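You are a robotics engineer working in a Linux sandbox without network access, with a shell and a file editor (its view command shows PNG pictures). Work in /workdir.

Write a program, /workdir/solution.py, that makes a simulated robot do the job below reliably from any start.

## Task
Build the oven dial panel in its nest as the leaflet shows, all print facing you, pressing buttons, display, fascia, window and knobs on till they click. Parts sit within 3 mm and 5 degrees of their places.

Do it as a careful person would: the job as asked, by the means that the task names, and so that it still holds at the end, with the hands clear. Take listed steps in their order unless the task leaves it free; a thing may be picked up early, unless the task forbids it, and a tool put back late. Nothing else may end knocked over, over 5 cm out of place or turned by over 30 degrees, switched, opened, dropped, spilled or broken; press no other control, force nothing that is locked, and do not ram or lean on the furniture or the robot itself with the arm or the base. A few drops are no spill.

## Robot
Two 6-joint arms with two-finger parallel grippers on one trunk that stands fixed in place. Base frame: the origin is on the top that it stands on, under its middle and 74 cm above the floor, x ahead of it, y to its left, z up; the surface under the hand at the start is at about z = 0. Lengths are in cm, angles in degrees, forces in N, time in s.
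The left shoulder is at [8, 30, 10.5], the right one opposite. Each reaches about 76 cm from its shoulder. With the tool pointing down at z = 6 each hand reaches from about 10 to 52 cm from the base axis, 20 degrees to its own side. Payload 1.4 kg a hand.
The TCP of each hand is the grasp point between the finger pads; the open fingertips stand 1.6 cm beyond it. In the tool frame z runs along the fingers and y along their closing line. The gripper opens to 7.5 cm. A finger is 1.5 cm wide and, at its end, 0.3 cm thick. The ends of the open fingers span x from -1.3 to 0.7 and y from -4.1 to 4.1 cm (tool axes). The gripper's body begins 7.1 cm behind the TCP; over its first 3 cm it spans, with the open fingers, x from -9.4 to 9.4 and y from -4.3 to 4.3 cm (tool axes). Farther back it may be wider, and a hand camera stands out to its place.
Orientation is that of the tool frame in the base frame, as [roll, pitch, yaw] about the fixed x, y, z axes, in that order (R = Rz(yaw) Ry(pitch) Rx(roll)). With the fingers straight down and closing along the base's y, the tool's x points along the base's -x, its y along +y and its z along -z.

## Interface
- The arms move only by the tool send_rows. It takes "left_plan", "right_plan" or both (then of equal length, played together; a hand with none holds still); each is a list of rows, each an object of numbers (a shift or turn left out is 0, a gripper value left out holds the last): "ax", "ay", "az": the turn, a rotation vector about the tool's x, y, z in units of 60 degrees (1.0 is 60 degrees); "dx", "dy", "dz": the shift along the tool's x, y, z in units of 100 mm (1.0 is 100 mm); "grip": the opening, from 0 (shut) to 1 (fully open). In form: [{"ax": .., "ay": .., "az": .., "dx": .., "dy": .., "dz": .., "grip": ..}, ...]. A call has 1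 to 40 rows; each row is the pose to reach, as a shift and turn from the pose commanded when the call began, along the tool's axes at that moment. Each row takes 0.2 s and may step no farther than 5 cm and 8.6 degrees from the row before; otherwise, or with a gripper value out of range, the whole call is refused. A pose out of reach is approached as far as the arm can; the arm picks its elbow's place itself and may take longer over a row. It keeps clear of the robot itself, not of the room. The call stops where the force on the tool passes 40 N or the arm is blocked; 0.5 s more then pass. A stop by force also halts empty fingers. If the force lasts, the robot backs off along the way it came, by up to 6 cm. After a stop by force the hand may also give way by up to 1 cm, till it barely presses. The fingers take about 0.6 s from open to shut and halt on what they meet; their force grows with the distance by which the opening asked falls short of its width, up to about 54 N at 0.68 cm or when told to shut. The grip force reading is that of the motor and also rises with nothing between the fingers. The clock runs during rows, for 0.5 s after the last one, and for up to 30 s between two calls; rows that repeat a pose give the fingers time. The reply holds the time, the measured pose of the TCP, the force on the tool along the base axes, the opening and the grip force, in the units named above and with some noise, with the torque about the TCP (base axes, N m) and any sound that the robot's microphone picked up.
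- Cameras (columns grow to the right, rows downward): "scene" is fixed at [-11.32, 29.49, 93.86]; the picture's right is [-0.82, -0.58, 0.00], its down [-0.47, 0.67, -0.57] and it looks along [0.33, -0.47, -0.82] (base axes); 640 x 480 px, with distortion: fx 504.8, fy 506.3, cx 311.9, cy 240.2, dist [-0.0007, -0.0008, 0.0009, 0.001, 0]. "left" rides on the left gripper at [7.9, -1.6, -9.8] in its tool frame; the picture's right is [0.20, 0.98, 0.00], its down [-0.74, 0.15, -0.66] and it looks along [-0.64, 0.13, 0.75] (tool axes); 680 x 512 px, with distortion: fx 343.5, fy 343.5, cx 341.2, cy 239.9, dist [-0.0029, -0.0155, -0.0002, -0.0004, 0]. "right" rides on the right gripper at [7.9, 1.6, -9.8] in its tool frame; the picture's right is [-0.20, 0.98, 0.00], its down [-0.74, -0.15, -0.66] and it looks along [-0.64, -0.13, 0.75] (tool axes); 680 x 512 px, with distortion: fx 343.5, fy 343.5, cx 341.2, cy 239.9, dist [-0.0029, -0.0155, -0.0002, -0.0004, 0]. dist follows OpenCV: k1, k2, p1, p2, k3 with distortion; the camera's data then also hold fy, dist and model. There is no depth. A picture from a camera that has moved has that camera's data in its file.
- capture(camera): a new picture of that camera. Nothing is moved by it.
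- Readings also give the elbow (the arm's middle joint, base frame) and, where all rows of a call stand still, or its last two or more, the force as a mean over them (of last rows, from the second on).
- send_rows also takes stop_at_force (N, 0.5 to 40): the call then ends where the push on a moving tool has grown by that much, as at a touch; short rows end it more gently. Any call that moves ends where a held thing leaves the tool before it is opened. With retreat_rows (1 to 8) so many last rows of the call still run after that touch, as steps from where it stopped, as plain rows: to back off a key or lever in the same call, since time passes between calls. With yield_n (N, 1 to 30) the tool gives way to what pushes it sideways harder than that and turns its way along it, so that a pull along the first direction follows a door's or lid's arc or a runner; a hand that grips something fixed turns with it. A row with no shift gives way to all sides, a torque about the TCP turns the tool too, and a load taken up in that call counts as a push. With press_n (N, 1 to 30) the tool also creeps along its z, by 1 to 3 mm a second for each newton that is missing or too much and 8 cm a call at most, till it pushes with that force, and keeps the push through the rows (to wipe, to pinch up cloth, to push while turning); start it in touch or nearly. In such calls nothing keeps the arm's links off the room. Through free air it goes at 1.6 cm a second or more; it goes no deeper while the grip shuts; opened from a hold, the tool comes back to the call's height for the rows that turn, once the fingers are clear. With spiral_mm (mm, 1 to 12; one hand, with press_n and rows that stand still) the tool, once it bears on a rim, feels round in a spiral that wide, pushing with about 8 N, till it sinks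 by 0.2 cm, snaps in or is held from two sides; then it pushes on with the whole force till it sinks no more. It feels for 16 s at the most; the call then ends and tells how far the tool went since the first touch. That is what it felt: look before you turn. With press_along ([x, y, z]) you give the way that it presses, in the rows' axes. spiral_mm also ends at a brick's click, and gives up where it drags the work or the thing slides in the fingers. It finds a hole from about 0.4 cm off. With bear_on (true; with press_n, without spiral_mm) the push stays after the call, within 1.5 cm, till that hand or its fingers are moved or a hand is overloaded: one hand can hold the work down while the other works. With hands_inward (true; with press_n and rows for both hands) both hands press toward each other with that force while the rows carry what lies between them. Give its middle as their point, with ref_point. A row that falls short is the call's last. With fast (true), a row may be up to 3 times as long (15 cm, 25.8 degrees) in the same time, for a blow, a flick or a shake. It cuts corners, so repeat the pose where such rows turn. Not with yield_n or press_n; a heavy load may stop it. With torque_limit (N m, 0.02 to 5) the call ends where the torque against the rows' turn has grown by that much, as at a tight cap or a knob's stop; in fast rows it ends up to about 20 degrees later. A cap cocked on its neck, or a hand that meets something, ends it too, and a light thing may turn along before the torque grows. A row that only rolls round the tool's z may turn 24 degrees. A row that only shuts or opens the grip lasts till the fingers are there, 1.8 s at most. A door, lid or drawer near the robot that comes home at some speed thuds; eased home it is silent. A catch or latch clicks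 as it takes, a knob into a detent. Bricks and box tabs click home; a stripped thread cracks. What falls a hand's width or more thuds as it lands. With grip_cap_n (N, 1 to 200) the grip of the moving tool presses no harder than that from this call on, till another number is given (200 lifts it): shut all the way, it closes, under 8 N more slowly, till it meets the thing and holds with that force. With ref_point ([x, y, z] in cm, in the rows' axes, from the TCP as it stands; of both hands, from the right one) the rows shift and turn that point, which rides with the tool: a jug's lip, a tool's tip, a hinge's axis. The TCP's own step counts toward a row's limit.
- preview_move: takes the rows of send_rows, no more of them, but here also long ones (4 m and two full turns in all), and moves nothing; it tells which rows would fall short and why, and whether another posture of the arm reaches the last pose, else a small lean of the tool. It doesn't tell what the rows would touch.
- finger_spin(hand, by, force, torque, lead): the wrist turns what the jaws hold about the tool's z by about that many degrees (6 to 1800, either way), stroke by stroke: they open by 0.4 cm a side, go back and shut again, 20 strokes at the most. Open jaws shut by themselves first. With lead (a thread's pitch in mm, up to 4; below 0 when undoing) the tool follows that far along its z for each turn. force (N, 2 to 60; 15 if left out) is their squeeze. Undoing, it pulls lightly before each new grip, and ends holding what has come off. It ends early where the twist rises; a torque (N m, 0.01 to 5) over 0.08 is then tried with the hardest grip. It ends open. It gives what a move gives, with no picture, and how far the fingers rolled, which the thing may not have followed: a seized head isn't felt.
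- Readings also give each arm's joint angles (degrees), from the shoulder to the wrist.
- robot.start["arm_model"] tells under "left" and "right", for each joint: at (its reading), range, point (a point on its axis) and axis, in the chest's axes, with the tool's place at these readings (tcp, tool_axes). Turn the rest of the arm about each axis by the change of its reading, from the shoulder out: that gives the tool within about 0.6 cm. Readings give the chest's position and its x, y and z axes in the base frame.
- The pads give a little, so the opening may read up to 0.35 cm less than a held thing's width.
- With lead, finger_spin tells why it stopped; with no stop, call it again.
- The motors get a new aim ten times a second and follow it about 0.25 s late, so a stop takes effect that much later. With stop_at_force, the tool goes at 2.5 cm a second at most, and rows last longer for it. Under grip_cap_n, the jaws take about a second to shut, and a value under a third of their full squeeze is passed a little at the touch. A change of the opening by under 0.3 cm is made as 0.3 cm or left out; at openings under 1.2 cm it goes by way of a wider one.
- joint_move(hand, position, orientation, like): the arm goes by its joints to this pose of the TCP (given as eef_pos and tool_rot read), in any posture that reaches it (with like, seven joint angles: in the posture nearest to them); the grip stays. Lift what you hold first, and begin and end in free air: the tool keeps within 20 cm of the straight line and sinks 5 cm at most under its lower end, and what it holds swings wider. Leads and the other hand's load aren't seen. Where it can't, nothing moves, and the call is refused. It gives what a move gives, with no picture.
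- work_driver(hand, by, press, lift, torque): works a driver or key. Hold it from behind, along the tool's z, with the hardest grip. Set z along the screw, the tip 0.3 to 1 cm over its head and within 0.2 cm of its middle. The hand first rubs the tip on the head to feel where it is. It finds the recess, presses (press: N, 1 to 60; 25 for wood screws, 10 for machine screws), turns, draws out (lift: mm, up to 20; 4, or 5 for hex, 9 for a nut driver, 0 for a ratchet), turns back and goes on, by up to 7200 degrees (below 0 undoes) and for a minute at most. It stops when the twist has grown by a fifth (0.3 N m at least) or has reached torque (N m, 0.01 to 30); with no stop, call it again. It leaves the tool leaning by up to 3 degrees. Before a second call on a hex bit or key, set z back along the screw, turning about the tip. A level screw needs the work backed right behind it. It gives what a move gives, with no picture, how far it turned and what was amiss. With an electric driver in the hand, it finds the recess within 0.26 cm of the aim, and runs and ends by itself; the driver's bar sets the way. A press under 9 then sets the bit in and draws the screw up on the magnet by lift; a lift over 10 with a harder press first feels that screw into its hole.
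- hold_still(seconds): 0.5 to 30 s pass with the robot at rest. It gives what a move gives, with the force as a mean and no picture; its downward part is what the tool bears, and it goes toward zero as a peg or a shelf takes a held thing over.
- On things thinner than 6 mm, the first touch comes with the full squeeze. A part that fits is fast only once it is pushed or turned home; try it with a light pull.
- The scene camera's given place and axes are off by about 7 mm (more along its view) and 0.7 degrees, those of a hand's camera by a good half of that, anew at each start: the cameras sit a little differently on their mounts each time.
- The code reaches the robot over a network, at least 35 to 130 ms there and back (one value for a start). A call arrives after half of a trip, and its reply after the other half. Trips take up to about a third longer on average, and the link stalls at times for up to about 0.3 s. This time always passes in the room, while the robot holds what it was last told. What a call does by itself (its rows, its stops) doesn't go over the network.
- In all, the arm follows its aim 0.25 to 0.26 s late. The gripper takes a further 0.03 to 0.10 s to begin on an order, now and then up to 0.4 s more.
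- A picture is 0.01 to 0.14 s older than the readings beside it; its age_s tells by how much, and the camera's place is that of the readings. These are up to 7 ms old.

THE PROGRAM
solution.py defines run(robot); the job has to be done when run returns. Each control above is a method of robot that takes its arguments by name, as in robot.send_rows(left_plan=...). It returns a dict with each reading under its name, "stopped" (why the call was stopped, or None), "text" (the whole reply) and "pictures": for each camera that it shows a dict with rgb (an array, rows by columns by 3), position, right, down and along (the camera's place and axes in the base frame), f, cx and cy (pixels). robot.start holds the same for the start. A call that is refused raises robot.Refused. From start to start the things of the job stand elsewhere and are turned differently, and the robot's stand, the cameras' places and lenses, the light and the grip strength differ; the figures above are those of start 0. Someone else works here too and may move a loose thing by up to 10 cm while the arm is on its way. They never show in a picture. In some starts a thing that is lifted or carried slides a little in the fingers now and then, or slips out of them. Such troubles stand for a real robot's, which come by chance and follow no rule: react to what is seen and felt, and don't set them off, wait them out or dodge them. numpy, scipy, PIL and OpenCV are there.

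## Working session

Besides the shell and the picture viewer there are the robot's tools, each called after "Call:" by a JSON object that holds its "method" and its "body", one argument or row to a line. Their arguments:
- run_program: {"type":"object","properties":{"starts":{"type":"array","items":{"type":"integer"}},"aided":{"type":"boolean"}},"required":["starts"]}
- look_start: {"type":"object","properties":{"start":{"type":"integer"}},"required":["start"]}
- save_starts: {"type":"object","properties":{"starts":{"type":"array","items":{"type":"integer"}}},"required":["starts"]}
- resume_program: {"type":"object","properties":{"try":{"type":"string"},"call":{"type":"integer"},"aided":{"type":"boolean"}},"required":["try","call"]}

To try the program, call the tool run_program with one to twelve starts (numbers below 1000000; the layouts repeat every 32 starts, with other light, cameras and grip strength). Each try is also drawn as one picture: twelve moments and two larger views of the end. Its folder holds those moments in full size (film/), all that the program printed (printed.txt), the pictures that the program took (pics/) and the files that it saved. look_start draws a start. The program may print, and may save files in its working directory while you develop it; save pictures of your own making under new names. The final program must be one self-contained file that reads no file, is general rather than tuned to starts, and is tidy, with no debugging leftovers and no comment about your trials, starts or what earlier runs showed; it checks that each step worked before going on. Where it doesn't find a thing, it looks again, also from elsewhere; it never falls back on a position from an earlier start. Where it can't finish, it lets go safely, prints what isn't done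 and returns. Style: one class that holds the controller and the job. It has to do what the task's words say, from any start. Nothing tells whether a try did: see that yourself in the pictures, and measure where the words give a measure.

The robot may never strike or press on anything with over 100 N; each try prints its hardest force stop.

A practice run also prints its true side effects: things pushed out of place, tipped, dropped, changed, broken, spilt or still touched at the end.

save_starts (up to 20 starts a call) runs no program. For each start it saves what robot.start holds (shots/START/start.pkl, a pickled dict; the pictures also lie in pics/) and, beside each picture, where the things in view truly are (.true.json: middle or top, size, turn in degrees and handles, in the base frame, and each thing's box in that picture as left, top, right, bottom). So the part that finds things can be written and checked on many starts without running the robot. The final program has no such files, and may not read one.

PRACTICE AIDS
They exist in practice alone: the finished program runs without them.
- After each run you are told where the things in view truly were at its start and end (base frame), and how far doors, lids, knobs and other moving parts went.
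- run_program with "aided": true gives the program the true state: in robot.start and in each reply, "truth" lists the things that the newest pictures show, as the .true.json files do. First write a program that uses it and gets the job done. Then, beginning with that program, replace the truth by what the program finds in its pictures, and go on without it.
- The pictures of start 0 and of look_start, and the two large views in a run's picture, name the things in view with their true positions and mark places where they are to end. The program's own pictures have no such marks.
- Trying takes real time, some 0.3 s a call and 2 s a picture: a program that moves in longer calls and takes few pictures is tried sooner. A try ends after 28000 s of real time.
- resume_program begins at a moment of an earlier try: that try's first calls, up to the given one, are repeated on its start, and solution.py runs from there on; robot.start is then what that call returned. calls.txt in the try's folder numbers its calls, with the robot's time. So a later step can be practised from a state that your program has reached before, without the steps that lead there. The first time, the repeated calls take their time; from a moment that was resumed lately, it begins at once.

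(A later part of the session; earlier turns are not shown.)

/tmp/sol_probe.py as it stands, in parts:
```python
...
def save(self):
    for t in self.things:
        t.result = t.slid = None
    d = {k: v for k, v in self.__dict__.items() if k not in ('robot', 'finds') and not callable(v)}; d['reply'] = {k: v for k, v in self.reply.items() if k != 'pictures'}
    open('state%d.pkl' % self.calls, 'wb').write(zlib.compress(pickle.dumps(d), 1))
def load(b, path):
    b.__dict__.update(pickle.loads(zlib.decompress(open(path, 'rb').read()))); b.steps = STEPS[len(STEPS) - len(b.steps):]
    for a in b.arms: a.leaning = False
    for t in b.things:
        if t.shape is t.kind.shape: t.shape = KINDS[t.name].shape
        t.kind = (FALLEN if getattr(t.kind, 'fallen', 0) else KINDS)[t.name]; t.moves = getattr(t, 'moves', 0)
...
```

Call:
{"method": "run_program", "body": {
  "starts": [166,167,168,169,170,171,172,173,174,175,176,177]
}}

```text
start 166: the program ran to its end; ended at 1063 s after 583 calls; force stops 0; side effects: none; picture: runs/042_start166/film.png
truly, at the start (base frame, cm): grey back plate middle [21.8, 10.4, 1.4], turned -70.0 degrees; dial board middle [23.9, -19.1, 2.7], turned -155.0 degrees; brass spacer middle [20.3, -47.3, 1.3], turned -93.0 degrees; brass spacer middle [20.1, -51.1, 1.3], turned -93.0 degrees; brass spacer middle [19.9, -54.9, 1.3], turned -93.0 degrees; brass spacer middle [19.7, -58.6, 1.3], turned -93.0 degrees; red button middle [14.5, -59.0, 1.3], turned -93.0 degrees; orange button middle [15.1, -47.0, 1.3], turned -93.0 degrees; yellow button middle [14.1, -67.0, 1.3], turned -93.0 degrees; white button middle [14.7, -55.0, 1.3], turned -93.0 degrees; blue button middle [14.3, -63.0, 1.3], turned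 -93.0 degrees; green button middle [14.9, -51.0, 1.3], turned -93.0 degrees; silver-topped knob middle [19.5, -62.7, 1.3], turned -93.0 degrees; silver-topped knob middle [19.3, -67.4, 1.3], turned -93.0 degrees; digit display middle [62.8, 7.7, 0.6], turned 121.0 degrees; black fascia middle [46.3, -66.1, 1.7], turned -140.0 degrees
truly, at the end (base frame, cm): grey back plate middle [28.5, -25.5, 2.2], turned -90.0 degrees; dial board middle [28.5, -25.6, 4.6], turned -90.0 degrees; red button middle [28.5, -17.9, 4.4], turned -18.0 degrees; orange button middle [28.5, -19.7, 4.4], turned 57.0 degrees; white button middle [28.5, -29.7, 4.4], turned -15.0 degrees; blue button middle [28.5, -31.5, 4.4], turned -108.0 degrees; green button middle [28.4, -33.3, 4.4], turned -106.0 degrees; silver-topped knob middle [28.4, -36.2, 5.9], turned -19.0 degrees; silver-topped knob middle [28.5, -15.0, 5.9], turned -17.0 degrees; digit display middle [28.5, -25.6, 3.8], turned -91.0 degrees; black fascia middle [28.5, -25.5, 3.3], turned -90.0 degrees; display window middle [28.5, -25.5, 5.2], turned -90.0 degrees; panel parts tray middle [17.2, -57.1, 0.6], turned -93.0 degrees; pink parts rack middle [30.0, 67.5, 0.8], turned -90.0 degrees; leaflet middle [59.7, -22.2, 13.3], turned -98.0 degrees

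start 167: the program ran to its end; ended at 1247 s after 687 calls; force stops 0; side effects: none; picture: runs/042_start167/film.png
truly, at the start (base frame, cm): grey back plate middle [18.2, 45.6, 1.4], turned -77.0 degrees; dial board middle [21.8, 15.7, 2.3], turned 133.0 degrees; brass spacer middle [25.0, -10.4, 1.3], turned -90.0 degrees; brass spacer middle [25.0, -14.2, 1.3], turned -90.0 degrees; brass spacer middle [24.9, -18.0, 1.3], turned -90.0 degrees; brass spacer middle [24.9, -21.8, 1.3], turned -90.0 degrees; red button middle [19.7, -22.4, 1.3], turned -90.0 degrees; orange button middle [19.8, -10.4, 1.3], turned -90.0 degrees; yellow button middle [19.7, -30.4, 1.3], turned -90.0 degrees; white button middle [19.7, -18.4, 1.3], turned -90.0 degrees; blue button middle [19.7, -26.4, 1.3], turned -90.0 degrees; green button middle [19.8, -14.4, 1.3], turned -90.0 degrees; silver-topped knob middle [24.9, -25.9, 1.3], turned -90.0 degrees; silver-topped knob middle [24.9, -30.6, 1.3], turned -90.0 degrees; digit display middle [30.9, 31.6, 0.8], turned 85.0 degrees; black fascia middle [47.7, -26.0, 1.7], turned -69.0 degrees
truly, at the end (base frame, cm): grey back plate middle [28.5, 14.5, 2.2], turned -90.0 degrees; dial board middle [28.5, 14.4, 4.6], turned -90.0 degrees; red button middle [28.5, 22.1, 4.4], turned -138.0 degrees; orange button middle [28.5, 20.3, 4.4], turned -105.0 degrees; yellow button middle [28.5, 18.5, 4.4], turned -15.0 degrees; white button middle [28.5, 10.3, 4.4], turned -121.0 degrees; blue button middle [28.5, 8.5, 4.4], turned -30.0 degrees; silver-topped knob middle [28.5, 25.0, 5.9], turned 28.0 degrees; digit display middle [28.5, 14.4, 3.8], turned -89.0 degrees; black fascia middle [28.5,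 14.5, 3.3], turned -90.0 degrees; display window middle [28.5, 14.4, 5.2], turned -90.0 degrees; board rest middle [39.8, 45.3, 0.7], turned -91.0 degrees; panel parts tray middle [22.3, -20.4, 0.6], turned -90.0 degrees

start 168: the program ran to its end; ended at 1088 s after 586 calls; force stops 0; side effects: none; picture: runs/042_start168/film.png
truly, at the start (base frame, cm): grey back plate middle [15.6, 56.1, 1.4], turned 132.0 degrees; dial board middle [26.6, 32.8, 2.9], turned 15.0 degrees; brass spacer middle [30.9, 3.6, 1.3], turned -92.0 degrees; brass spacer middle [30.7, -0.2, 1.3], turned -92.0 degrees; brass spacer middle [30.6, -4.0, 1.3], turned -92.0 degrees; brass spacer middle [30.4, -7.8, 1.3], turned -92.0 degrees; red button middle [25.2, -8.2, 1.3], turned -92.0 degrees; orange button middle [25.7, 3.8, 1.3], turned -92.0 degrees; yellow button middle [24.9, -16.2, 1.3], turned -92.0 degrees; white button middle [25.4, -4.2, 1.3], turned -92.0 degrees; blue button middle [25.1, -12.2, 1.3], turned -92.0 degrees; green button middle [25.5, -0.2, 1.3], turned -92.0 degrees; silver-topped knob middle [30.3, -11.9, 1.3], turned -92.0 degrees; silver-topped knob middle [30.1, -16.6, 1.3], turned -92.0 degrees; black fascia middle [40.4, -10.0, 1.7], turned -93.0 degrees; display window middle [43.3, 50.0, 1.4], turned -90.0 degrees
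truly, at the end (base frame, cm): grey back plate middle [28.5, 24.5, 2.2], turned -90.0 degrees; dial board middle [28.5, 24.4, 4.6], turned -90.0 degrees; red button middle [28.5, 32.1, 4.4], turned -33.0 degrees; orange button middle [28.5, 30.3, 4.4], turned -124.0 degrees; yellow button middle [28.5, 28.5, 4.4], turned -108.0 degrees; white button middle [28.5, 20.3, 4.4], turned -32.0 degrees; blue button middle [28.6, 18.5, 4.4], turned 162.0 degrees; green button middle [28.6, 16.7, 4.4], turned -125.0 degrees; silver-topped knob middle [28.5, 35.0, 5.9], turned 73.0 degrees; silver-topped knob middle [28.6, 13.8, 5.9], turned 119.0 degrees; digit display middle [28.5, 24.5, 3.9], turned -89.0 degrees; black fascia middle [28.5, 24.5, 3.3], turned -90.0 degrees; display window middle [28.5, 24.5, 5.2], turned -90.0 degrees; board rest middle [39.5, 54.5, 0.7], turned -90.0 degrees; leaflet middle [60.2, 24.4, 13.3], turned -96.0 degrees

start 169: the program ran to its end; ended at 1092 s after 636 calls; force stops 0; side effects: none; picture: runs/042_start169/film.png
truly, at the start (base frame, cm): grey back plate middle [10.9, 50.7, 1.4], turned 116.0 degrees; dial board middle [50.3, 59.6, 1.7], turned 88.0 degrees; brass spacer middle [28.3, -0.2, 1.3], turned -102.0 degrees; brass spacer middle [27.6, -4.0, 1.3], turned -102.0 degrees; brass spacer middle [26.8, -7.7, 1.3], turned -102.0 degrees; brass spacer middle [26.0, -11.4, 1.3], turned -102.0 degrees; red button middle [20.8, -11.0, 1.3], turned -102.0 degrees; orange button middle [23.2, 0.8, 1.3], turned -102.0 degrees; yellow button middle [19.2, -18.8, 1.3], turned -102.0 degrees; white button middle [21.6, -7.0, 1.3], turned -102.0 degrees; blue button middle [20.0, -14.9, 1.3],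 turned -102.0 degrees; green button middle [22.4, -3.1, 1.3], turned -102.0 degrees; silver-topped knob middle [25.2, -15.4, 1.3], turned -102.0 degrees; silver-topped knob middle [24.3, -20.0, 1.3], turned -102.0 degrees; digit display middle [35.2, 36.6, 0.8], turned 18.0 degrees; black fascia middle [52.2, -8.5, 1.7], turned 163.0 degrees
truly, at the end (base frame, cm): grey back plate middle [28.5, 24.5, 2.2], turned -90.0 degrees; dial board middle [28.5, 24.5, 4.6], turned -90.0 degrees; red button middle [28.4, 32.2, 4.4], turned -27.0 degrees; orange button middle [28.4, 30.4, 4.4], turned -131.0 degrees; yellow button middle [28.4, 28.6, 4.4], turned 139.0 degrees; white button middle [28.5, 20.4, 4.4], turned -27.0 degrees; blue button middle [28.5, 18.6, 4.4], turned 152.0 degrees; green button middle [28.5, 16.8, 4.4], turned -117.0 degrees; silver-topped knob middle [28.4, 35.1, 5.9], turned 78.0 degrees; silver-topped knob middle [28.5, 13.9, 5.9], turned 123.0 degrees; digit display middle [28.5, 24.5, 3.8], turned -91.0 degrees; black fascia middle [28.5, 24.5, 3.3], turned -90.0 degrees; display window middle [28.5, 24.5, 5.2], turned -90.0 degrees; board rest middle [35.5, 57.8, 0.7], turned -82.0 degrees; panel parts tray middle [23.8, -9.5, 0.6], turned -102.0 degrees; leaflet middle [56.7, 22.8, 13.3], turned -91.0 degrees

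start 170: the program ran to its end; ended at 987 s after 553 calls; force stops 0; side effects: none; picture: runs/042_start170/film.png
truly, at the start (base frame, cm): grey back plate middle [21.1, 11.5, 1.4], turned -103.0 degrees; dial board middle [34.6, 12.3, 3.1], turned -92.0 degrees; brass spacer middle [22.0, -41.2, 1.3], turned -70.0 degrees; brass spacer middle [23.3, -44.7, 1.3], turned -70.0 degrees; brass spacer middle [24.6, -48.3, 1.3], turned -70.0 degrees; brass spacer middle [25.9, -51.9, 1.3], turned -70.0 degrees; red button middle [21.3, -54.2, 1.3], turned -70.0 degrees; orange button middle [17.1, -43.0, 1.3], turned -70.0 degrees; yellow button middle [24.1, -61.7, 1.3], turned -70.0 degrees; white button middle [19.9, -50.5, 1.3], turned -70.0 degrees; blue button middle [22.7, -58.0, 1.3], turned -70.0 degrees; green button middle [18.5, -46.7, 1.3], turned -70.0 degrees; silver-topped knob middle [27.4, -55.7, 1.3], turned -70.0 degrees; silver-topped knob middle [29.0, -60.1, 1.3], turned -70.0 degrees; digit display middle [43.2, -15.7, 0.6], turned -130.0 degrees; black fascia middle [42.6, -49.9, 1.7], turned -102.0 degrees
truly, at the end (base frame, cm): grey back plate middle [28.5, -15.5, 2.2], turned -90.0 degrees; dial board middle [28.6, -15.5, 4.6], turned -90.0 degrees; brass spacer middle [27.1, -25.5, 2.0], turned -24.0 degrees; brass spacer middle [29.9, -25.5, 2.0], turned -24.0 degrees; red button middle [28.6, -7.8, 4.4], turned 82.0 degrees; orange button middle [28.6, -9.6, 4.4], turned 81.0 degrees; yellow button middle [28.6, -11.4, 4.4], turned 79.0 degrees; white button middle [28.5, -19.6, 4.4], turned -11.0 degrees; blue button middle [28.5, -21.4, 4.4], turned 82.0 degrees; green button middle [28.5, -23.2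, 4.4], turned -99.0 degrees; silver-topped knob middle [28.5, -26.1, 5.9], turned 6.0 degrees; silver-topped knob middle [28.6, -4.9, 5.9], turned 97.0 degrees; digit display middle [28.6, -15.5, 3.8], turned -90.0 degrees; black fascia middle [28.5, -15.5, 3.3], turned -90.0 degrees; display window middle [28.5, -15.5, 5.2], turned -89.0 degrees; panel parts tray middle [23.0, -51.5, 0.6], turned -70.0 degrees

start 171: the program ran to its end; ended at 1102 s after 589 calls; force stops 0; side effects: none; picture: runs/042_start171/film.png
truly, at the start (base frame, cm): grey back plate middle [14.5, 57.1, 1.4], turned 79.0 degrees; dial board middle [27.4, 36.4, 3.1], turned -177.0 degrees; brass spacer middle [26.9, 1.4, 1.3], turned -119.0 degrees; brass spacer middle [25.0, -1.9, 1.3], turned -119.0 degrees; brass spacer middle [23.2, -5.2, 1.3], turned -119.0 degrees; brass spacer middle [21.3, -8.5, 1.3], turned -119.0 degrees; red button middle [16.5, -6.5, 1.3], turned -119.0 degrees; orange button middle [22.3, 3.9, 1.3], turned -119.0 degrees; yellow button middle [12.6, -13.5, 1.3], turned -119.0 degrees; white button middle [18.4, -3.0, 1.3], turned -119.0 degrees; blue button middle [14.5, -10.0, 1.3], turned -119.0 degrees; green button middle [20.4, 0.5, 1.3], turned -119.0 degrees; silver-topped knob middle [19.3, -12.1, 1.3], turned -119.0 degrees; silver-topped knob middle [17.0, -16.2, 1.3], turned -119.0 degrees; digit display middle [39.5, 60.7, 0.8], turned 90.0 degrees; black fascia middle [47.7, -9.6, 1.7], turned 3.0 degrees
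truly, at the end (base frame, cm): grey back plate middle [28.5, 24.5, 2.2], turned -90.0 degrees; dial board middle [28.4, 24.5, 4.6], turned -90.0 degrees; red button middle [28.4, 32.2, 4.4], turned -44.0 degrees; orange button middle [28.4, 30.4, 4.4], turned -150.0 degrees; yellow button middle [28.4, 28.6, 4.4], turned 153.0 degrees; white button middle [28.4, 20.4, 4.4], turned -45.0 degrees; blue button middle [28.4, 18.6, 4.4], turned -148.0 degrees; green button middle [28.4, 16.8, 4.4], turned -149.0 degrees; silver-topped knob middle [28.4, 35.1, 5.9], turned -45.0 degrees; silver-topped knob middle [28.4, 13.9, 5.9], turned -134.0 degrees; digit display middle [28.4, 24.5, 3.8], turned -90.0 degrees; black fascia middle [28.5, 24.5, 3.3], turned -90.0 degrees; display window middle [28.5, 24.5, 5.2], turned -90.0 degrees; board rest middle [32.7, 52.5, 0.7], turned -94.0 degrees; leaflet middle [58.6, 23.7, 13.3], turned -87.0 degrees

start 172: the program ran to its end; ended at 1078 s after 578 calls; force stops 0; side effects: none; picture: runs/042_start172/film.png
truly, at the start (base frame, cm): grey back plate middle [19.4, 62.0, 1.4], turned 97.0 degrees; dial board middle [32.0, 33.5, 3.0], turned -171.0 degrees; brass spacer middle [23.1, 2.7, 1.3], turned -101.0 degrees; brass spacer middle [22.4, -1.0, 1.3], turned -101.0 degrees; brass spacer middle [21.7, -4.7, 1.3], turned -101.0 degrees; brass spacer middle [20.9, -8.5, 1.3], turned -101.0 degrees; red button middle [15.7, -8.0, 1.3], turned -101.0 degrees; orange button middle [18.0, 3.7, 1.3], turned -101.0 degrees; yellow button middle [14.1, -15.9, 1.3], turned -101.0 degrees; white button middle [16.5, -4.1, 1.3], turned -101.0 degrees; blue button middle [14.9, -11.9, 1.3],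 turned -101.0 degrees; green button middle [17.3, -0.2, 1.3], turned -101.0 degrees; silver-topped knob middle [20.1, -12.5, 1.3], turned -101.0 degrees; silver-topped knob middle [19.2, -17.1, 1.3], turned -101.0 degrees; black fascia middle [52.0, -8.8, 1.7], turned 13.0 degrees; display window middle [42.2, 54.4, 1.4], turned -92.0 degrees
truly, at the end (base frame, cm): grey back plate middle [28.5, 24.5, 2.2], turned -90.0 degrees; dial board middle [28.4, 24.5, 4.6], turned -90.0 degrees; red button middle [28.4, 32.2, 4.4], turned -27.0 degrees; orange button middle [28.4, 30.4, 4.4], turned -132.0 degrees; yellow button middle [28.4, 28.6, 4.4], turned 154.0 degrees; white button middle [28.4, 20.4, 4.4], turned -25.0 degrees; blue button middle [28.4, 18.6, 4.4], turned -161.0 degrees; green button middle [28.4, 16.8, 4.4], turned -116.0 degrees; silver-topped knob middle [28.4, 35.1, 5.9], turned -81.0 degrees; silver-topped knob middle [28.5, 13.9, 5.9], turned -131.0 degrees; digit display middle [28.4, 24.5, 3.8], turned -90.0 degrees; black fascia middle [28.5, 24.5, 3.3], turned -90.0 degrees; display window middle [28.5, 24.5, 5.2], turned -90.0 degrees; board rest middle [38.6, 59.0, 0.7], turned -92.0 degrees; leaflet middle [59.3, 28.8, 13.3], turned -85.0 degrees; panel parts tray middle [18.6, -6.6, 0.6], turned -101.0 degrees

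start 173: the program ran to its end; ended at 1227 s after 675 calls; force stops 0; side effects: none; picture: runs/042_start173/film.png
truly, at the start (base frame, cm): grey back plate middle [17.2, 46.5, 1.4], turned -98.0 degrees; dial board middle [37.3, 58.6, 3.1], turned -78.0 degrees; brass spacer middle [30.2, -0.2, 1.3], turned -90.0 degrees; brass spacer middle [30.1, -4.0, 1.3], turned -90.0 degrees; brass spacer middle [30.1, -7.8, 1.3], turned -90.0 degrees; brass spacer middle [30.1, -11.6, 1.3], turned -90.0 degrees; red button middle [24.9, -12.2, 1.3], turned -90.0 degrees; orange button middle [25.0, -0.2, 1.3], turned -90.0 degrees; yellow button middle [24.8, -20.2, 1.3], turned -90.0 degrees; white button middle [24.9, -8.2, 1.3], turned -90.0 degrees; blue button middle [24.9, -16.2, 1.3], turned -90.0 degrees; green button middle [24.9, -4.2, 1.3], turned -90.0 degrees; silver-topped knob middle [30.1, -15.7, 1.3], turned -90.0 degrees; silver-topped knob middle [30.0, -20.4, 1.3], turned -90.0 degrees; digit display middle [41.9, 21.0, 0.6], turned 123.0 degrees; black fascia middle [52.4, -15.9, 1.7], turned -52.0 degrees
truly, at the end (base frame, cm): grey back plate middle [28.5, 24.5, 2.2], turned -90.0 degrees; dial board middle [28.5, 24.4, 4.6], turned -90.0 degrees; red button middle [28.5, 32.1, 4.4], turned 46.0 degrees; orange button middle [28.5, 30.3, 4.4], turned -139.0 degrees; yellow button middle [28.5, 28.5, 4.4], turned 133.0 degrees; white button middle [28.5, 20.3, 4.4], turned -14.0 degrees; blue button middle [28.5, 18.5, 4.4], turned 0.0 degrees; green button middle [28.5, 16.7, 4.4], turned -123.0 degrees; silver-topped knob middle [28.5, 35.0, 5.9], turned 89.0 degrees; silver-topped knob middle [28.5, 13.8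, 5.9], turned 13.0 degrees; digit display middle [28.5, 24.4, 3.8], turned -90.0 degrees; black fascia middle [28.5, 24.5, 3.3], turned -90.0 degrees; display window middle [28.5, 24.5, 5.2], turned -90.0 degrees; board rest middle [40.2, 59.2, 0.7], turned -78.0 degrees; leaflet middle [57.0, 23.0, 13.3], turned -86.0 degrees; panel parts tray middle [27.5, -10.2, 0.6], turned -90.0 degrees

start 174: the program ran to its end; ended at 1020 s after 546 calls; force stops 0; side effects: none; picture: runs/042_start174/film.png
truly, at the start (base frame, cm): grey back plate middle [16.1, 7.2, 1.4], turned 90.0 degrees; dial board middle [31.3, 14.8, 1.9], turned 72.0 degrees; brass spacer middle [27.3, -46.4, 1.3], turned -88.0 degrees; brass spacer middle [27.4, -50.2, 1.3], turned -88.0 degrees; brass spacer middle [27.5, -54.0, 1.3], turned -88.0 degrees; brass spacer middle [27.6, -57.8, 1.3], turned -88.0 degrees; red button middle [22.4, -58.6, 1.3], turned -88.0 degrees; orange button middle [22.1, -46.6, 1.3], turned -88.0 degrees; yellow button middle [22.6, -66.6, 1.3], turned -88.0 degrees; white button middle [22.3, -54.6, 1.3], turned -88.0 degrees; blue button middle [22.5, -62.6, 1.3], turned -88.0 degrees; green button middle [22.2, -50.6, 1.3], turned -88.0 degrees; silver-topped knob middle [27.7, -61.9, 1.3], turned -88.0 degrees; silver-topped knob middle [27.8, -66.6, 1.3], turned -88.0 degrees; digit display middle [11.7, -13.6, 0.6], turned 161.0 degrees; black fascia middle [16.6, -78.3, 1.7], turned -2.0 degrees
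truly, at the end (base frame, cm): grey back plate middle [28.5, -25.5, 2.2], turned -90.0 degrees; dial board middle [28.4, -25.5, 4.6], turned -90.0 degrees; red button middle [28.4, -17.8, 4.4], turned -29.0 degrees; orange button middle [28.4, -19.6, 4.4], turned 48.0 degrees; yellow button middle [28.4, -21.4, 4.4], turned 62.0 degrees; white button middle [28.4, -29.6, 4.4], turned -30.0 degrees; blue button middle [28.4, -31.4, 4.4], turned -123.0 degrees; green button middle [28.4, -33.2, 4.4], turned -133.0 degrees; silver-topped knob middle [28.4, -36.1, 5.9], turned -28.0 degrees; silver-topped knob middle [28.4, -14.9, 5.9], turned -29.0 degrees; digit display middle [28.4, -25.5, 3.8], turned -90.0 degrees; black fascia middle [28.5, -25.5, 3.3], turned -90.0 degrees; display window middle [28.5, -25.5, 5.2], turned -90.0 degrees; panel parts tray middle [25.0, -56.5, 0.6], turned -88.0 degrees; pink parts rack middle [30.0, 67.5, 0.8], turned -90.0 degrees; leaflet middle [49.1, -27.2, 13.3], turned -93.0 degrees

start 175: the program ran to its end; ended at 1156 s after 620 calls; force stops 0; side effects: none; picture: runs/042_start175/film.png
truly, at the start (base frame, cm): grey back plate middle [17.8, 49.5, 1.4], turned 73.0 degrees; dial board middle [33.5, 47.7, 3.1], turned -92.0 degrees; brass spacer middle [27.4, -9.2, 1.3], turned -93.0 degrees; brass spacer middle [27.2, -13.0, 1.3], turned -93.0 degrees; brass spacer middle [27.0, -16.8, 1.3], turned -93.0 degrees; brass spacer middle [26.8, -20.6, 1.3], turned -93.0 degrees; red button middle [21.6, -20.9, 1.3], turned -93.0 degrees; orange button middle [22.2, -9.0, 1.3], turned -93.0 degrees; yellow button middle [21.2, -28.9, 1.3], turned -93.0 degrees; white button middle [21.8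, -16.9, 1.3], turned -93.0 degrees; blue button middle [21.4, -24.9, 1.3], turned -93.0 degrees; green button middle [22.0, -12.9, 1.3], turned -93.0 degrees; silver-topped knob middle [26.6, -24.7, 1.3], turned -93.0 degrees; silver-topped knob middle [26.4, -29.4, 1.3], turned -93.0 degrees; digit display middle [50.8, 48.1, 0.6], turned 118.0 degrees; black fascia middle [53.0, -25.7, 1.7], turned 82.0 degrees
truly, at the end (base frame, cm): grey back plate middle [28.5, 14.5, 2.2], turned -90.0 degrees; dial board middle [28.5, 14.4, 4.6], turned -90.0 degrees; red button middle [28.5, 22.1, 4.4], turned -138.0 degrees; orange button middle [28.5, 20.3, 4.4], turned -106.0 degrees; yellow button middle [28.5, 18.5, 4.4], turned -17.0 degrees; white button middle [28.5, 10.3, 4.4], turned 147.0 degrees; blue button middle [28.5, 8.5, 4.4], turned 74.0 degrees; green button middle [28.5, 6.7, 4.4], turned 178.0 degrees; silver-topped knob middle [28.4, 25.0, 5.9], turned 27.0 degrees; silver-topped knob middle [28.5, 3.8, 5.9], turned 88.0 degrees; digit display middle [28.5, 14.4, 3.8], turned -90.0 degrees; black fascia middle [28.5, 14.5, 3.3], turned -90.0 degrees; display window middle [28.5, 14.5, 5.2], turned -89.0 degrees; board rest middle [36.5, 47.6, 0.7], turned -92.0 degrees; panel parts tray middle [24.3, -19.1, 0.6], turned -93.0 degrees; leaflet middle [59.5, 21.5, 13.3], turned -82.0 degrees

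start 176: the program ran to its end; ended at 1015 s after 561 calls; force stops 0; side effects: none; picture: runs/042_start176/film.png
truly, at the start (base frame, cm): grey back plate middle [26.5, 56.0, 1.4], turned -90.0 degrees; dial board middle [17.6, 53.8, 1.7], turned -101.0 degrees; brass spacer middle [17.9, 4.9, 1.3], turned -62.0 degrees; brass spacer middle [19.7, 1.6, 1.3], turned -62.0 degrees; brass spacer middle [21.5, -1.7, 1.3], turned -62.0 degrees; brass spacer middle [23.3, -5.1, 1.3], turned -62.0 degrees; red button middle [19.0, -8.1, 1.3], turned -62.0 degrees; orange button middle [13.3, 2.5, 1.3], turned -62.0 degrees; yellow button middle [22.8, -15.1, 1.3], turned -62.0 degrees; white button middle [17.1, -4.6, 1.3], turned -62.0 degrees; blue button middle [20.9, -11.6, 1.3], turned -62.0 degrees; green button middle [15.2, -1.0, 1.3], turned -62.0 degrees; silver-topped knob middle [25.2, -8.7, 1.3], turned -62.0 degrees; silver-topped knob middle [27.5, -12.8, 1.3], turned -62.0 degrees; digit display middle [37.6, 46.5, 1.3], turned 96.0 degrees; black fascia middle [45.7, -10.7, 1.7], turned 136.0 degrees
truly, at the end (base frame, cm): grey back plate middle [28.5, 24.5, 2.2], turned -90.0 degrees; dial board middle [28.5, 24.4, 4.6], turned -90.0 degrees; red button middle [28.5, 32.1, 4.4], turned 13.0 degrees; orange button middle [28.5, 30.3, 4.4], turned -76.0 degrees; yellow button middle [28.5, 28.5, 4.4], turned 178.0 degrees; white button middle [28.5, 20.3, 4.4], turned 12.0 degrees; blue button middle [28.5, 18.5, 4.4], turned -123.0 degrees; green button middle [28.5, 16.7, 4.4], turned -76.0 degrees; silver-topped knob middle [28.5, 35.0, 5.9], turned -16.0 degrees; silver-topped knob middle [28.5, 13.8, 5.9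], turned 102.0 degrees; digit display middle [28.5, 24.5, 3.8], turned -90.0 degrees; black fascia middle [28.5, 24.5, 3.3], turned -90.0 degrees; display window middle [28.5, 24.5, 5.2], turned -90.0 degrees; board rest middle [39.5, 54.5, 0.7], turned -90.0 degrees; leaflet middle [58.1, 25.0, 13.3], turned -86.0 degrees; panel parts tray middle [20.3, -5.1, 0.6], turned -62.0 degrees

start 177: the program ran to its end; ended at 1479 s after 834 calls; force stops 0; side effects: none; picture: runs/042_start177/film.png
truly, at the start (base frame, cm): grey back plate middle [19.2, 8.5, 1.4], turned 107.0 degrees; dial board middle [32.6, 7.8, 3.1], turned -91.0 degrees; brass spacer middle [14.9, -44.6, 1.3], turned -60.0 degrees; brass spacer middle [16.8, -47.9, 1.3], turned -60.0 degrees; brass spacer middle [18.8, -51.2, 1.3], turned -60.0 degrees; brass spacer middle [20.7, -54.4, 1.3], turned -60.0 degrees; red button middle [16.5, -57.6, 1.3], turned -60.0 degrees; orange button middle [10.4, -47.2, 1.3], turned -60.0 degrees; yellow button middle [20.5, -64.5, 1.3], turned -60.0 degrees; white button middle [14.5, -54.1, 1.3], turned -60.0 degrees; blue button middle [18.5, -61.0, 1.3], turned -60.0 degrees; green button middle [12.4, -50.6, 1.3], turned -60.0 degrees; silver-topped knob middle [22.7, -58.0, 1.3], turned -60.0 degrees; silver-topped knob middle [25.1, -62.1, 1.3], turned -60.0 degrees; digit display middle [54.6, 12.6, 0.6], turned 112.0 degrees; black fascia middle [43.7, -56.4, 1.7], turned -121.0 degrees
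truly, at the end (base frame, cm): grey back plate middle [28.5, -20.5, 2.2], turned -90.0 degrees; dial board middle [28.5, -20.4, 4.6], turned -90.0 degrees; red button middle [28.5, -12.7, 4.4], turned 15.0 degrees; orange button middle [28.5, -14.5, 4.4], turned 105.0 degrees; yellow button middle [28.5, -16.3, 4.4], turned 33.0 degrees; white button middle [28.5, -24.5, 4.4], turned 16.0 degrees; blue button middle [28.4, -26.3, 4.4], turned -76.0 degrees; green button middle [28.4, -28.1, 4.4], turned -75.0 degrees; silver-topped knob middle [28.5, -9.8, 5.9], turned 0.0 degrees; silver-topped knob middle [28.4, -31.0, 5.9], turned 1.0 degrees; digit display middle [28.5, -20.4, 3.8], turned -91.0 degrees; black fascia middle [28.5, -20.5, 3.3], turned -90.0 degrees; display window middle [28.5, -20.5, 5.2], turned -90.0 degrees; panel parts tray middle [17.7, -54.5, 0.6], turned -60.0 degrees; pink parts rack middle [30.0, 72.5, 0.8], turned -90.0 degrees; board rest middle [35.6, 7.7, 0.7], turned -91.0 degrees
```

```bash
cd /workdir; for n in 166 167 168 169 170 171 172 173 174 175 176 177; do echo -n "$n: printed=$(wc -c < runs/042_start$n/printed.txt) "; cmp -s solution.py runs/042_start$n/solution.py && echo -n same; echo -n " sweeps-left-pics=$(ls runs/042_start$n/pics/*.png | wc -l)"; echo; done; python - <<'E'
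import glob
from PIL import Image
rows=[]
for n in (166,167,177):
    fs=sorted(glob.glob(f'/workdir/runs/042_start{n}/pics/*.png'),key=lambda f:int(f.split('/')[-1].split('_')[0]))
    rows.append([Image.open(f).convert('RGB') for f in (fs[-2],fs[-1])]); print(fs[-2:])
W,H=680,512; im=Image.new('RGB',(2*W,3*H))
for j,r in enumerate(rows):
    for i,p in enumerate(r): im.paste(p,(i*W,j*H))
im.save('/workdir/view/a.png')
E
```

```text
166: printed=0 same sweeps-left-pics=125
167: printed=0 same sweeps-left-pics=150
168: printed=0 same sweeps-left-pics=139
169: printed=0 same sweeps-left-pics=136
170: printed=0 same sweeps-left-pics=126
171: printed=0 same sweeps-left-pics=130
172: printed=0 same sweeps-left-pics=137
173: printed=0 same sweeps-left-pics=146
174: printed=0 same sweeps-left-pics=123
175: printed=0 same sweeps-left-pics=131
176: printed=0 same sweeps-left-pics=125
177: printed=0 same sweeps-left-pics=204
['/workdir/runs/042_start166/pics/615_right.png', '/workdir/runs/042_start166/pics/627_right.png']
['/workdir/runs/042_start167/pics/723_right.png', '/workdir/runs/042_start167/pics/734_right.png']
['/workdir/runs/042_start177/pics/875_right.png', '/workdir/runs/042_start177/pics/886_right.png']
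```

View /workdir/view/a.png

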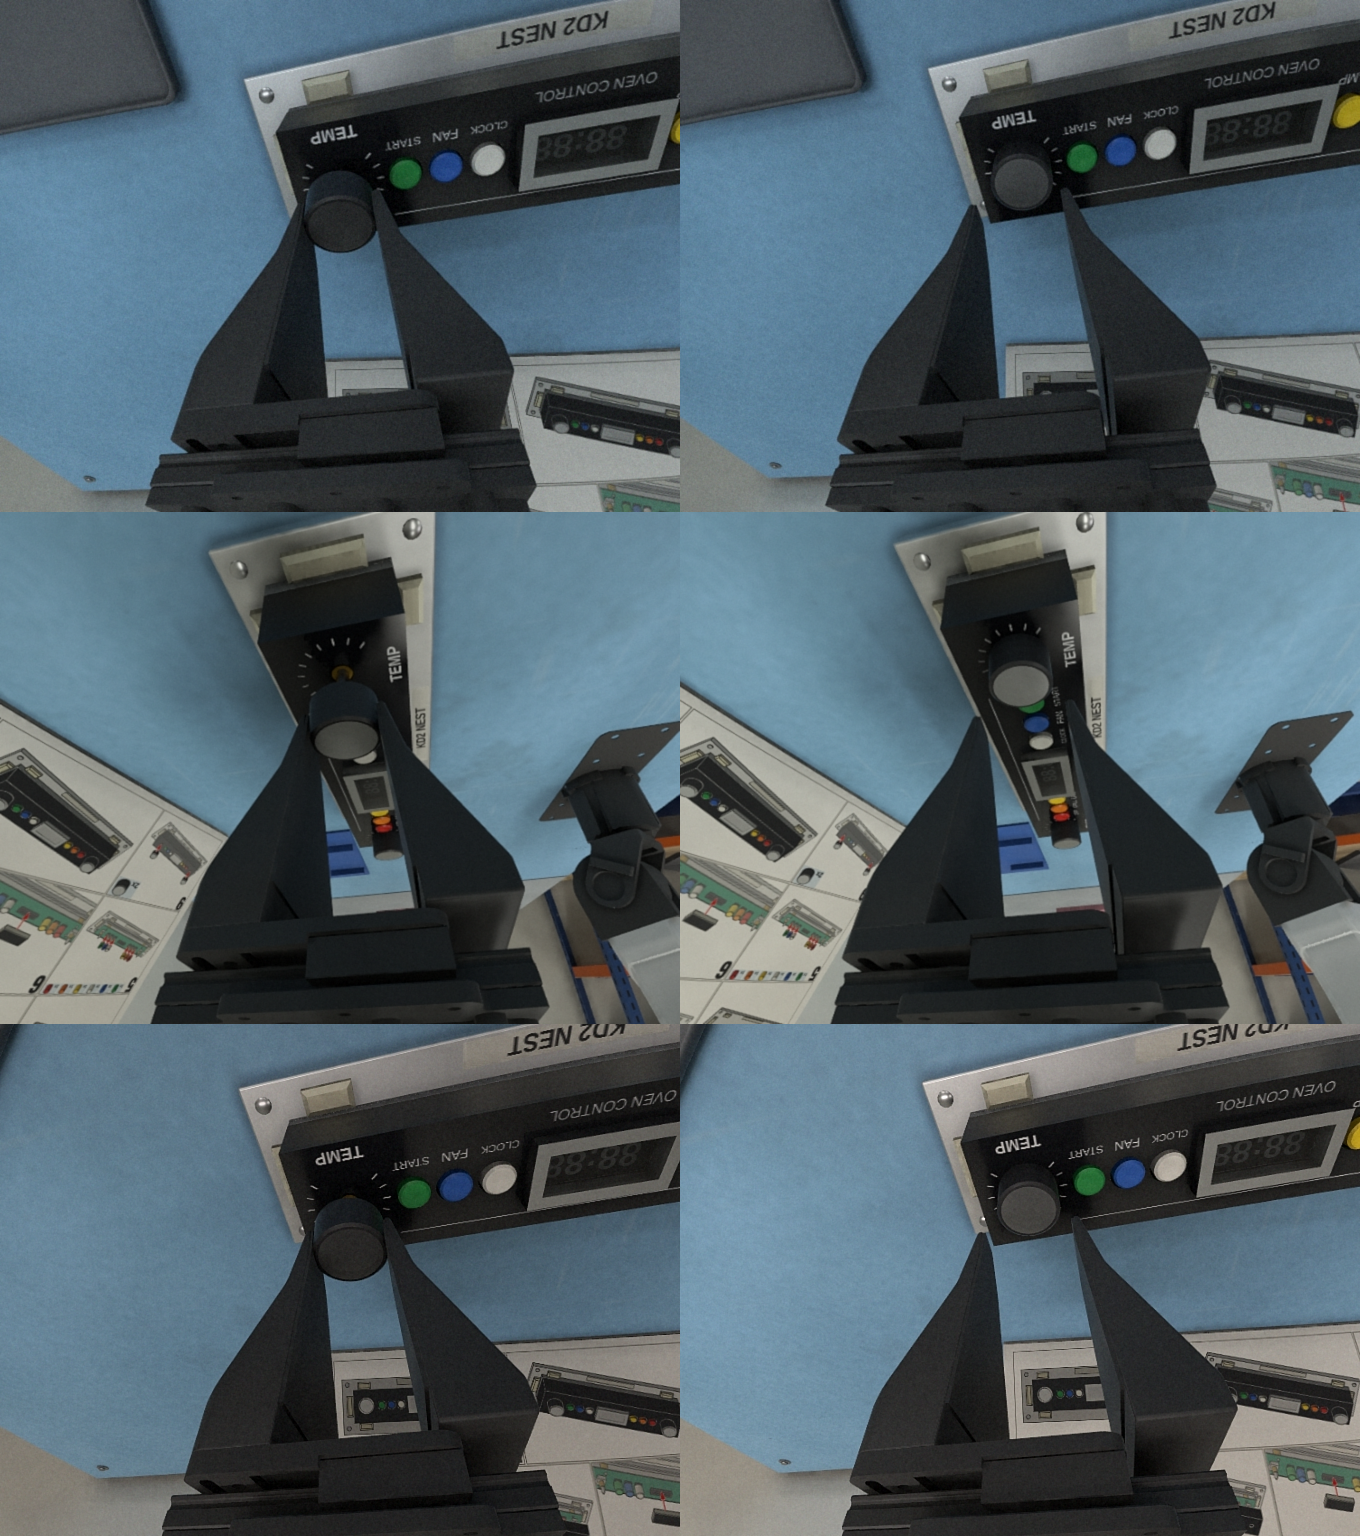

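View /workdir/runs/042_start177/film.png

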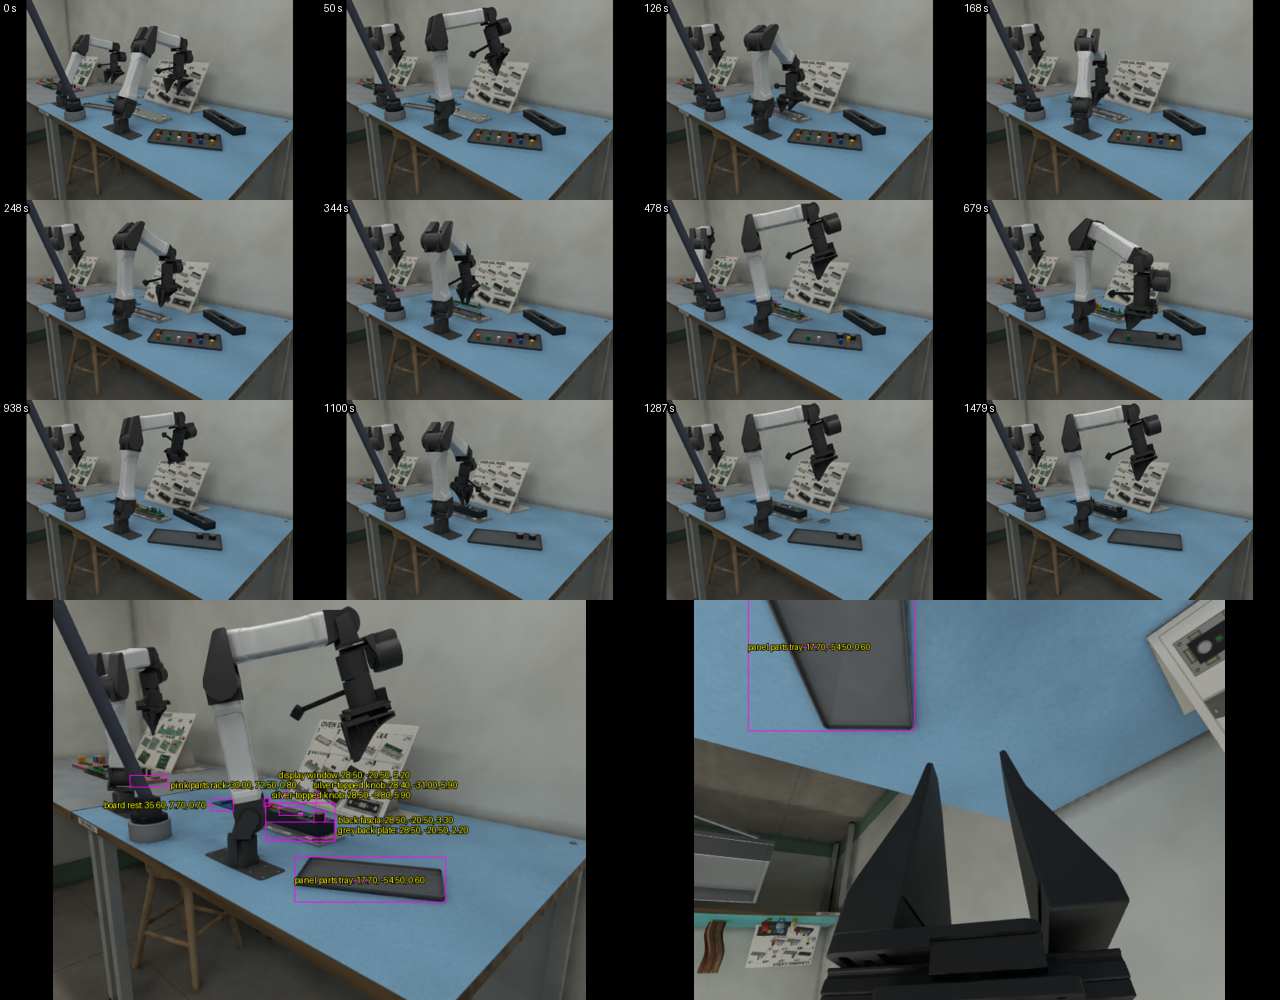

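```bash
cd /workdir && python - <<'E'
import glob,json,numpy as np
from PIL import Image, ImageDraw
rows=[]
ref=None
for n in range(166,178):
    fs=sorted(glob.glob(f'/workdir/runs/042_start{n}/pics/*_left.png')+glob.glob(f'/workdir/runs/042_start{n}/pics/*_right.png'),key=lambda f:int(f.split('/')[-1].split('_')[0]))[2:]
    P=np.array([json.load(open(f[:-4]+'.json'))['position'] for f in fs])
    st=[i for i in range(1,len(fs)) if np.linalg.norm(P[i]-P[0])<1.5 and i+1<len(fs) and np.linalg.norm(P[i+1]-P[1])<1.5]
    print(n,[fs[i].split('/')[-1] for i in st])
    for i in st: rows.append((n,fs[i-3:i]))
W,H=340,256; per=4; im=Image.new('RGB',(W*4,H*((len(rows)+1)//2)))
for j,(n,r) in enumerate(rows):
    for i,f in enumerate(r[1:]):
        p=Image.open(f).convert('RGB').resize((W,H)); ImageDraw.Draw(p).text((3,3),'%d %s'%(n,f.split('/')[-1]),fill=(255,255,0)); im.paste(p,((j%2*2+i)*W,j//2*H))
im.save('/workdir/view/a.png'); print(im.size)
E
```

```text
166 []
167 []
168 ['235_left.png']
169 []
170 []
171 []
172 []
173 ['305_left.png']
174 []
175 []
176 []
177 ['294_left.png', '493_left.png', '785_left.png']
(1360, 768)
```

View /workdir/view/a.png

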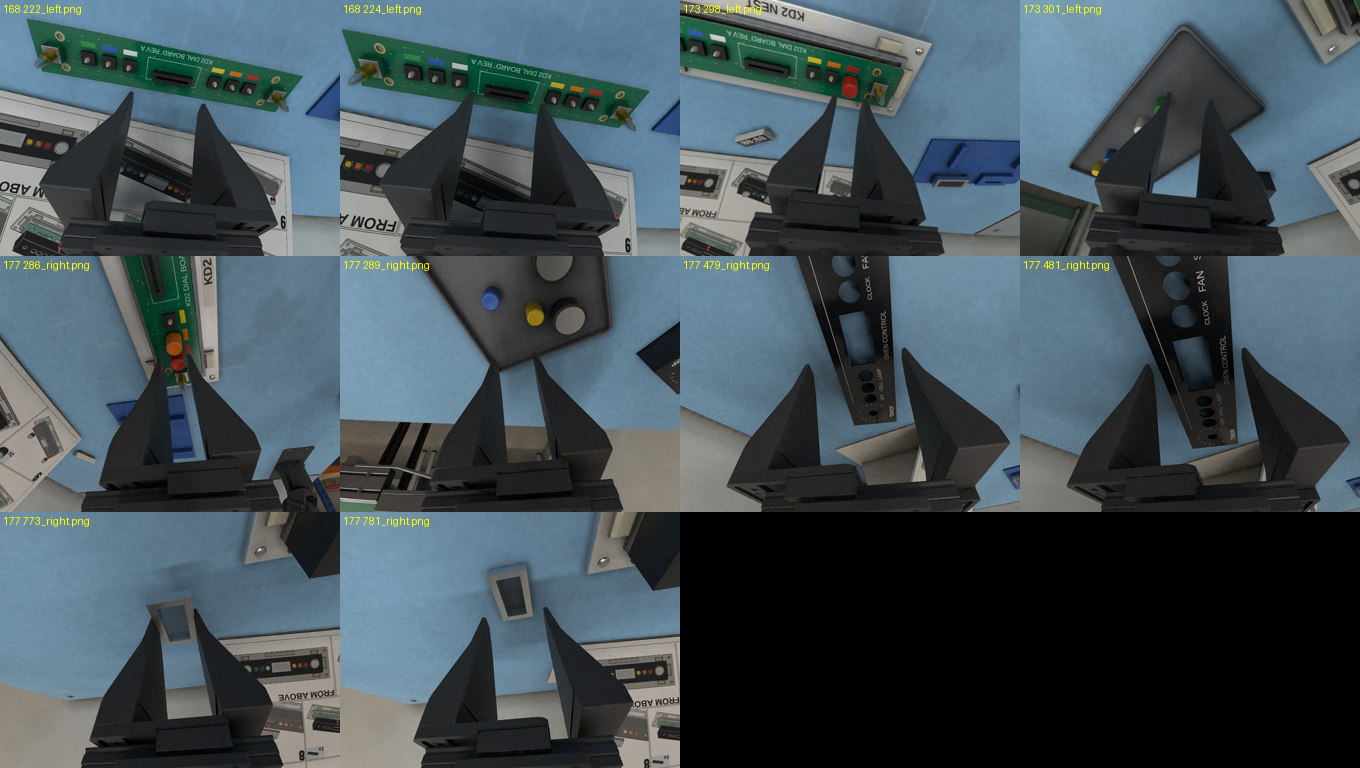

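```bash
cd /workdir && python - <<'E'
import glob
from PIL import Image, ImageDraw
sel=[]
for n,c in ((168,222),(177,479)):
    fs=sorted(glob.glob(f'/workdir/runs/042_start{n}/pics/*_left.png')+glob.glob(f'/workdir/runs/042_start{n}/pics/*_right.png'),key=lambda f:int(f.split('/')[-1].split('_')[0]))
    i=next(k for k,f in enumerate(fs) if int(f.split('/')[-1].split('_')[0])==c)
    sel+= [(n,f) for f in fs[i+1:i+17]]
W,H=226,170; im=Image.new('RGB',(W*8,H*4))
for j,(n,f) in enumerate(sel):
    p=Image.open(f).convert('RGB').resize((W,H)); ImageDraw.Draw(p).text((3,3),'%d %s'%(n,f.split('/')[-1]),fill=(255,255,0)); im.paste(p,(j%8*W,j//8*H))
im.save('/workdir/view/a.png')
E
cmp solution.py runs/042_start177/solution.py && echo final-unchanged; grep -nE "^class |^def run|^import|^from" solution.py; grep -niE "trial[s ]|start [0-9]|debug|DEV|pickle|open\(" solution.py | head; tail -12 solution.py
```

```text
final-unchanged
5:from itertools import cycle, islice, product, takewhile
6:from types import SimpleNamespace as Record
8:import cv2
9:import numpy as np
10:from scipy.linalg import block_diag
11:from scipy.spatial.transform import Rotation
810:class Hitch(Exception):
814:class PanelBuilder:
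1859:def run(robot):
418:    table (mean and deviation), perhaps on the things in `lies_on`, and `leans` by about that much round its x and
990:            trial = Record(pose=pose @ turned, slot=thing.slot)
                break
        for _ in range(3):
            try:
                self.clear_hands()
            except troubles:
                continue
        if self.steps:
            print("Not fitted: %s (%s)." % (", ".join(step.name for step in self.steps), reason))


def run(robot):
    PanelBuilder(robot).build()
```

View /workdir/view/a.png

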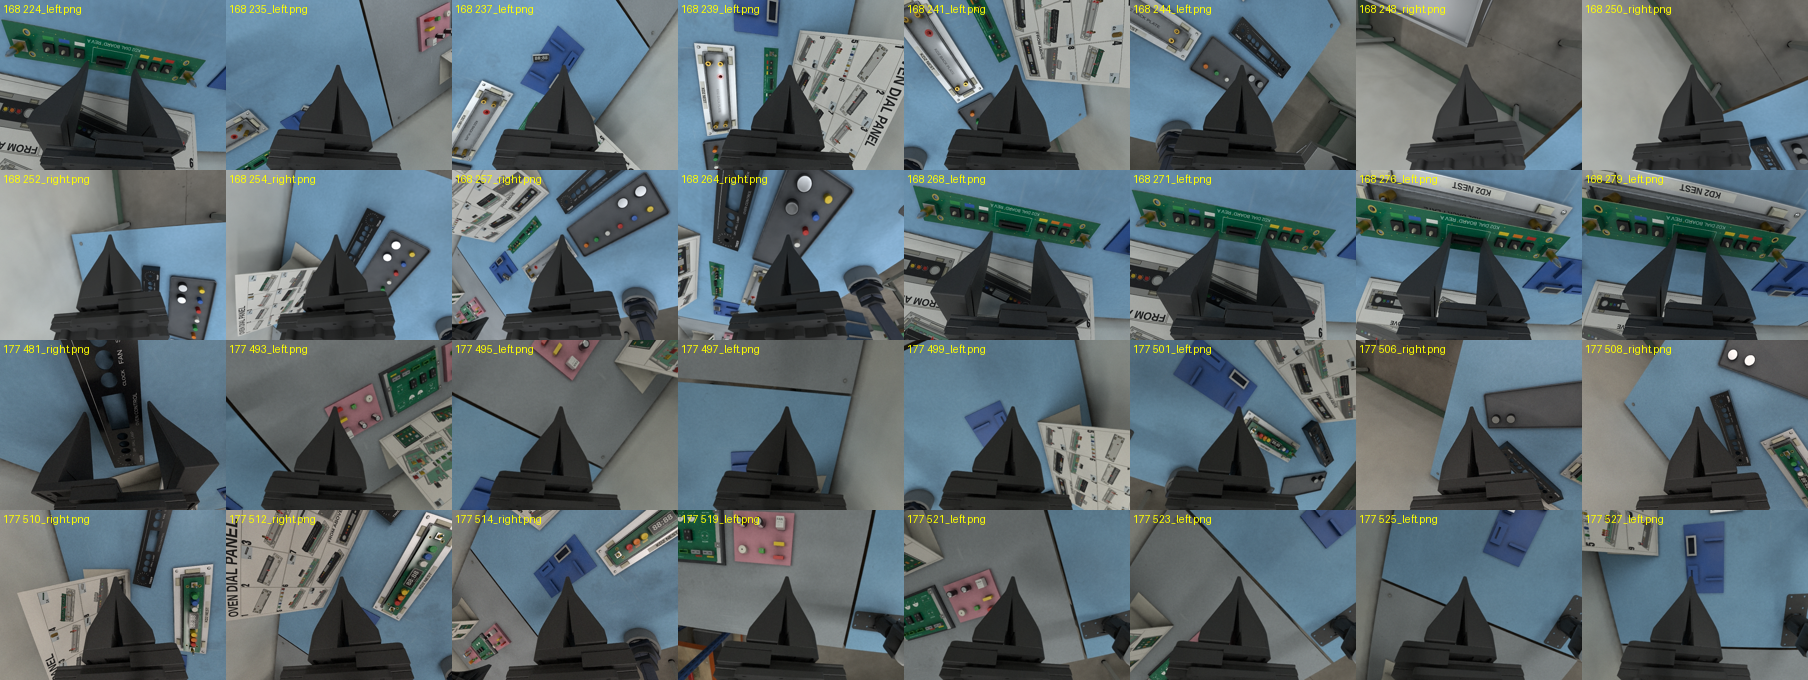

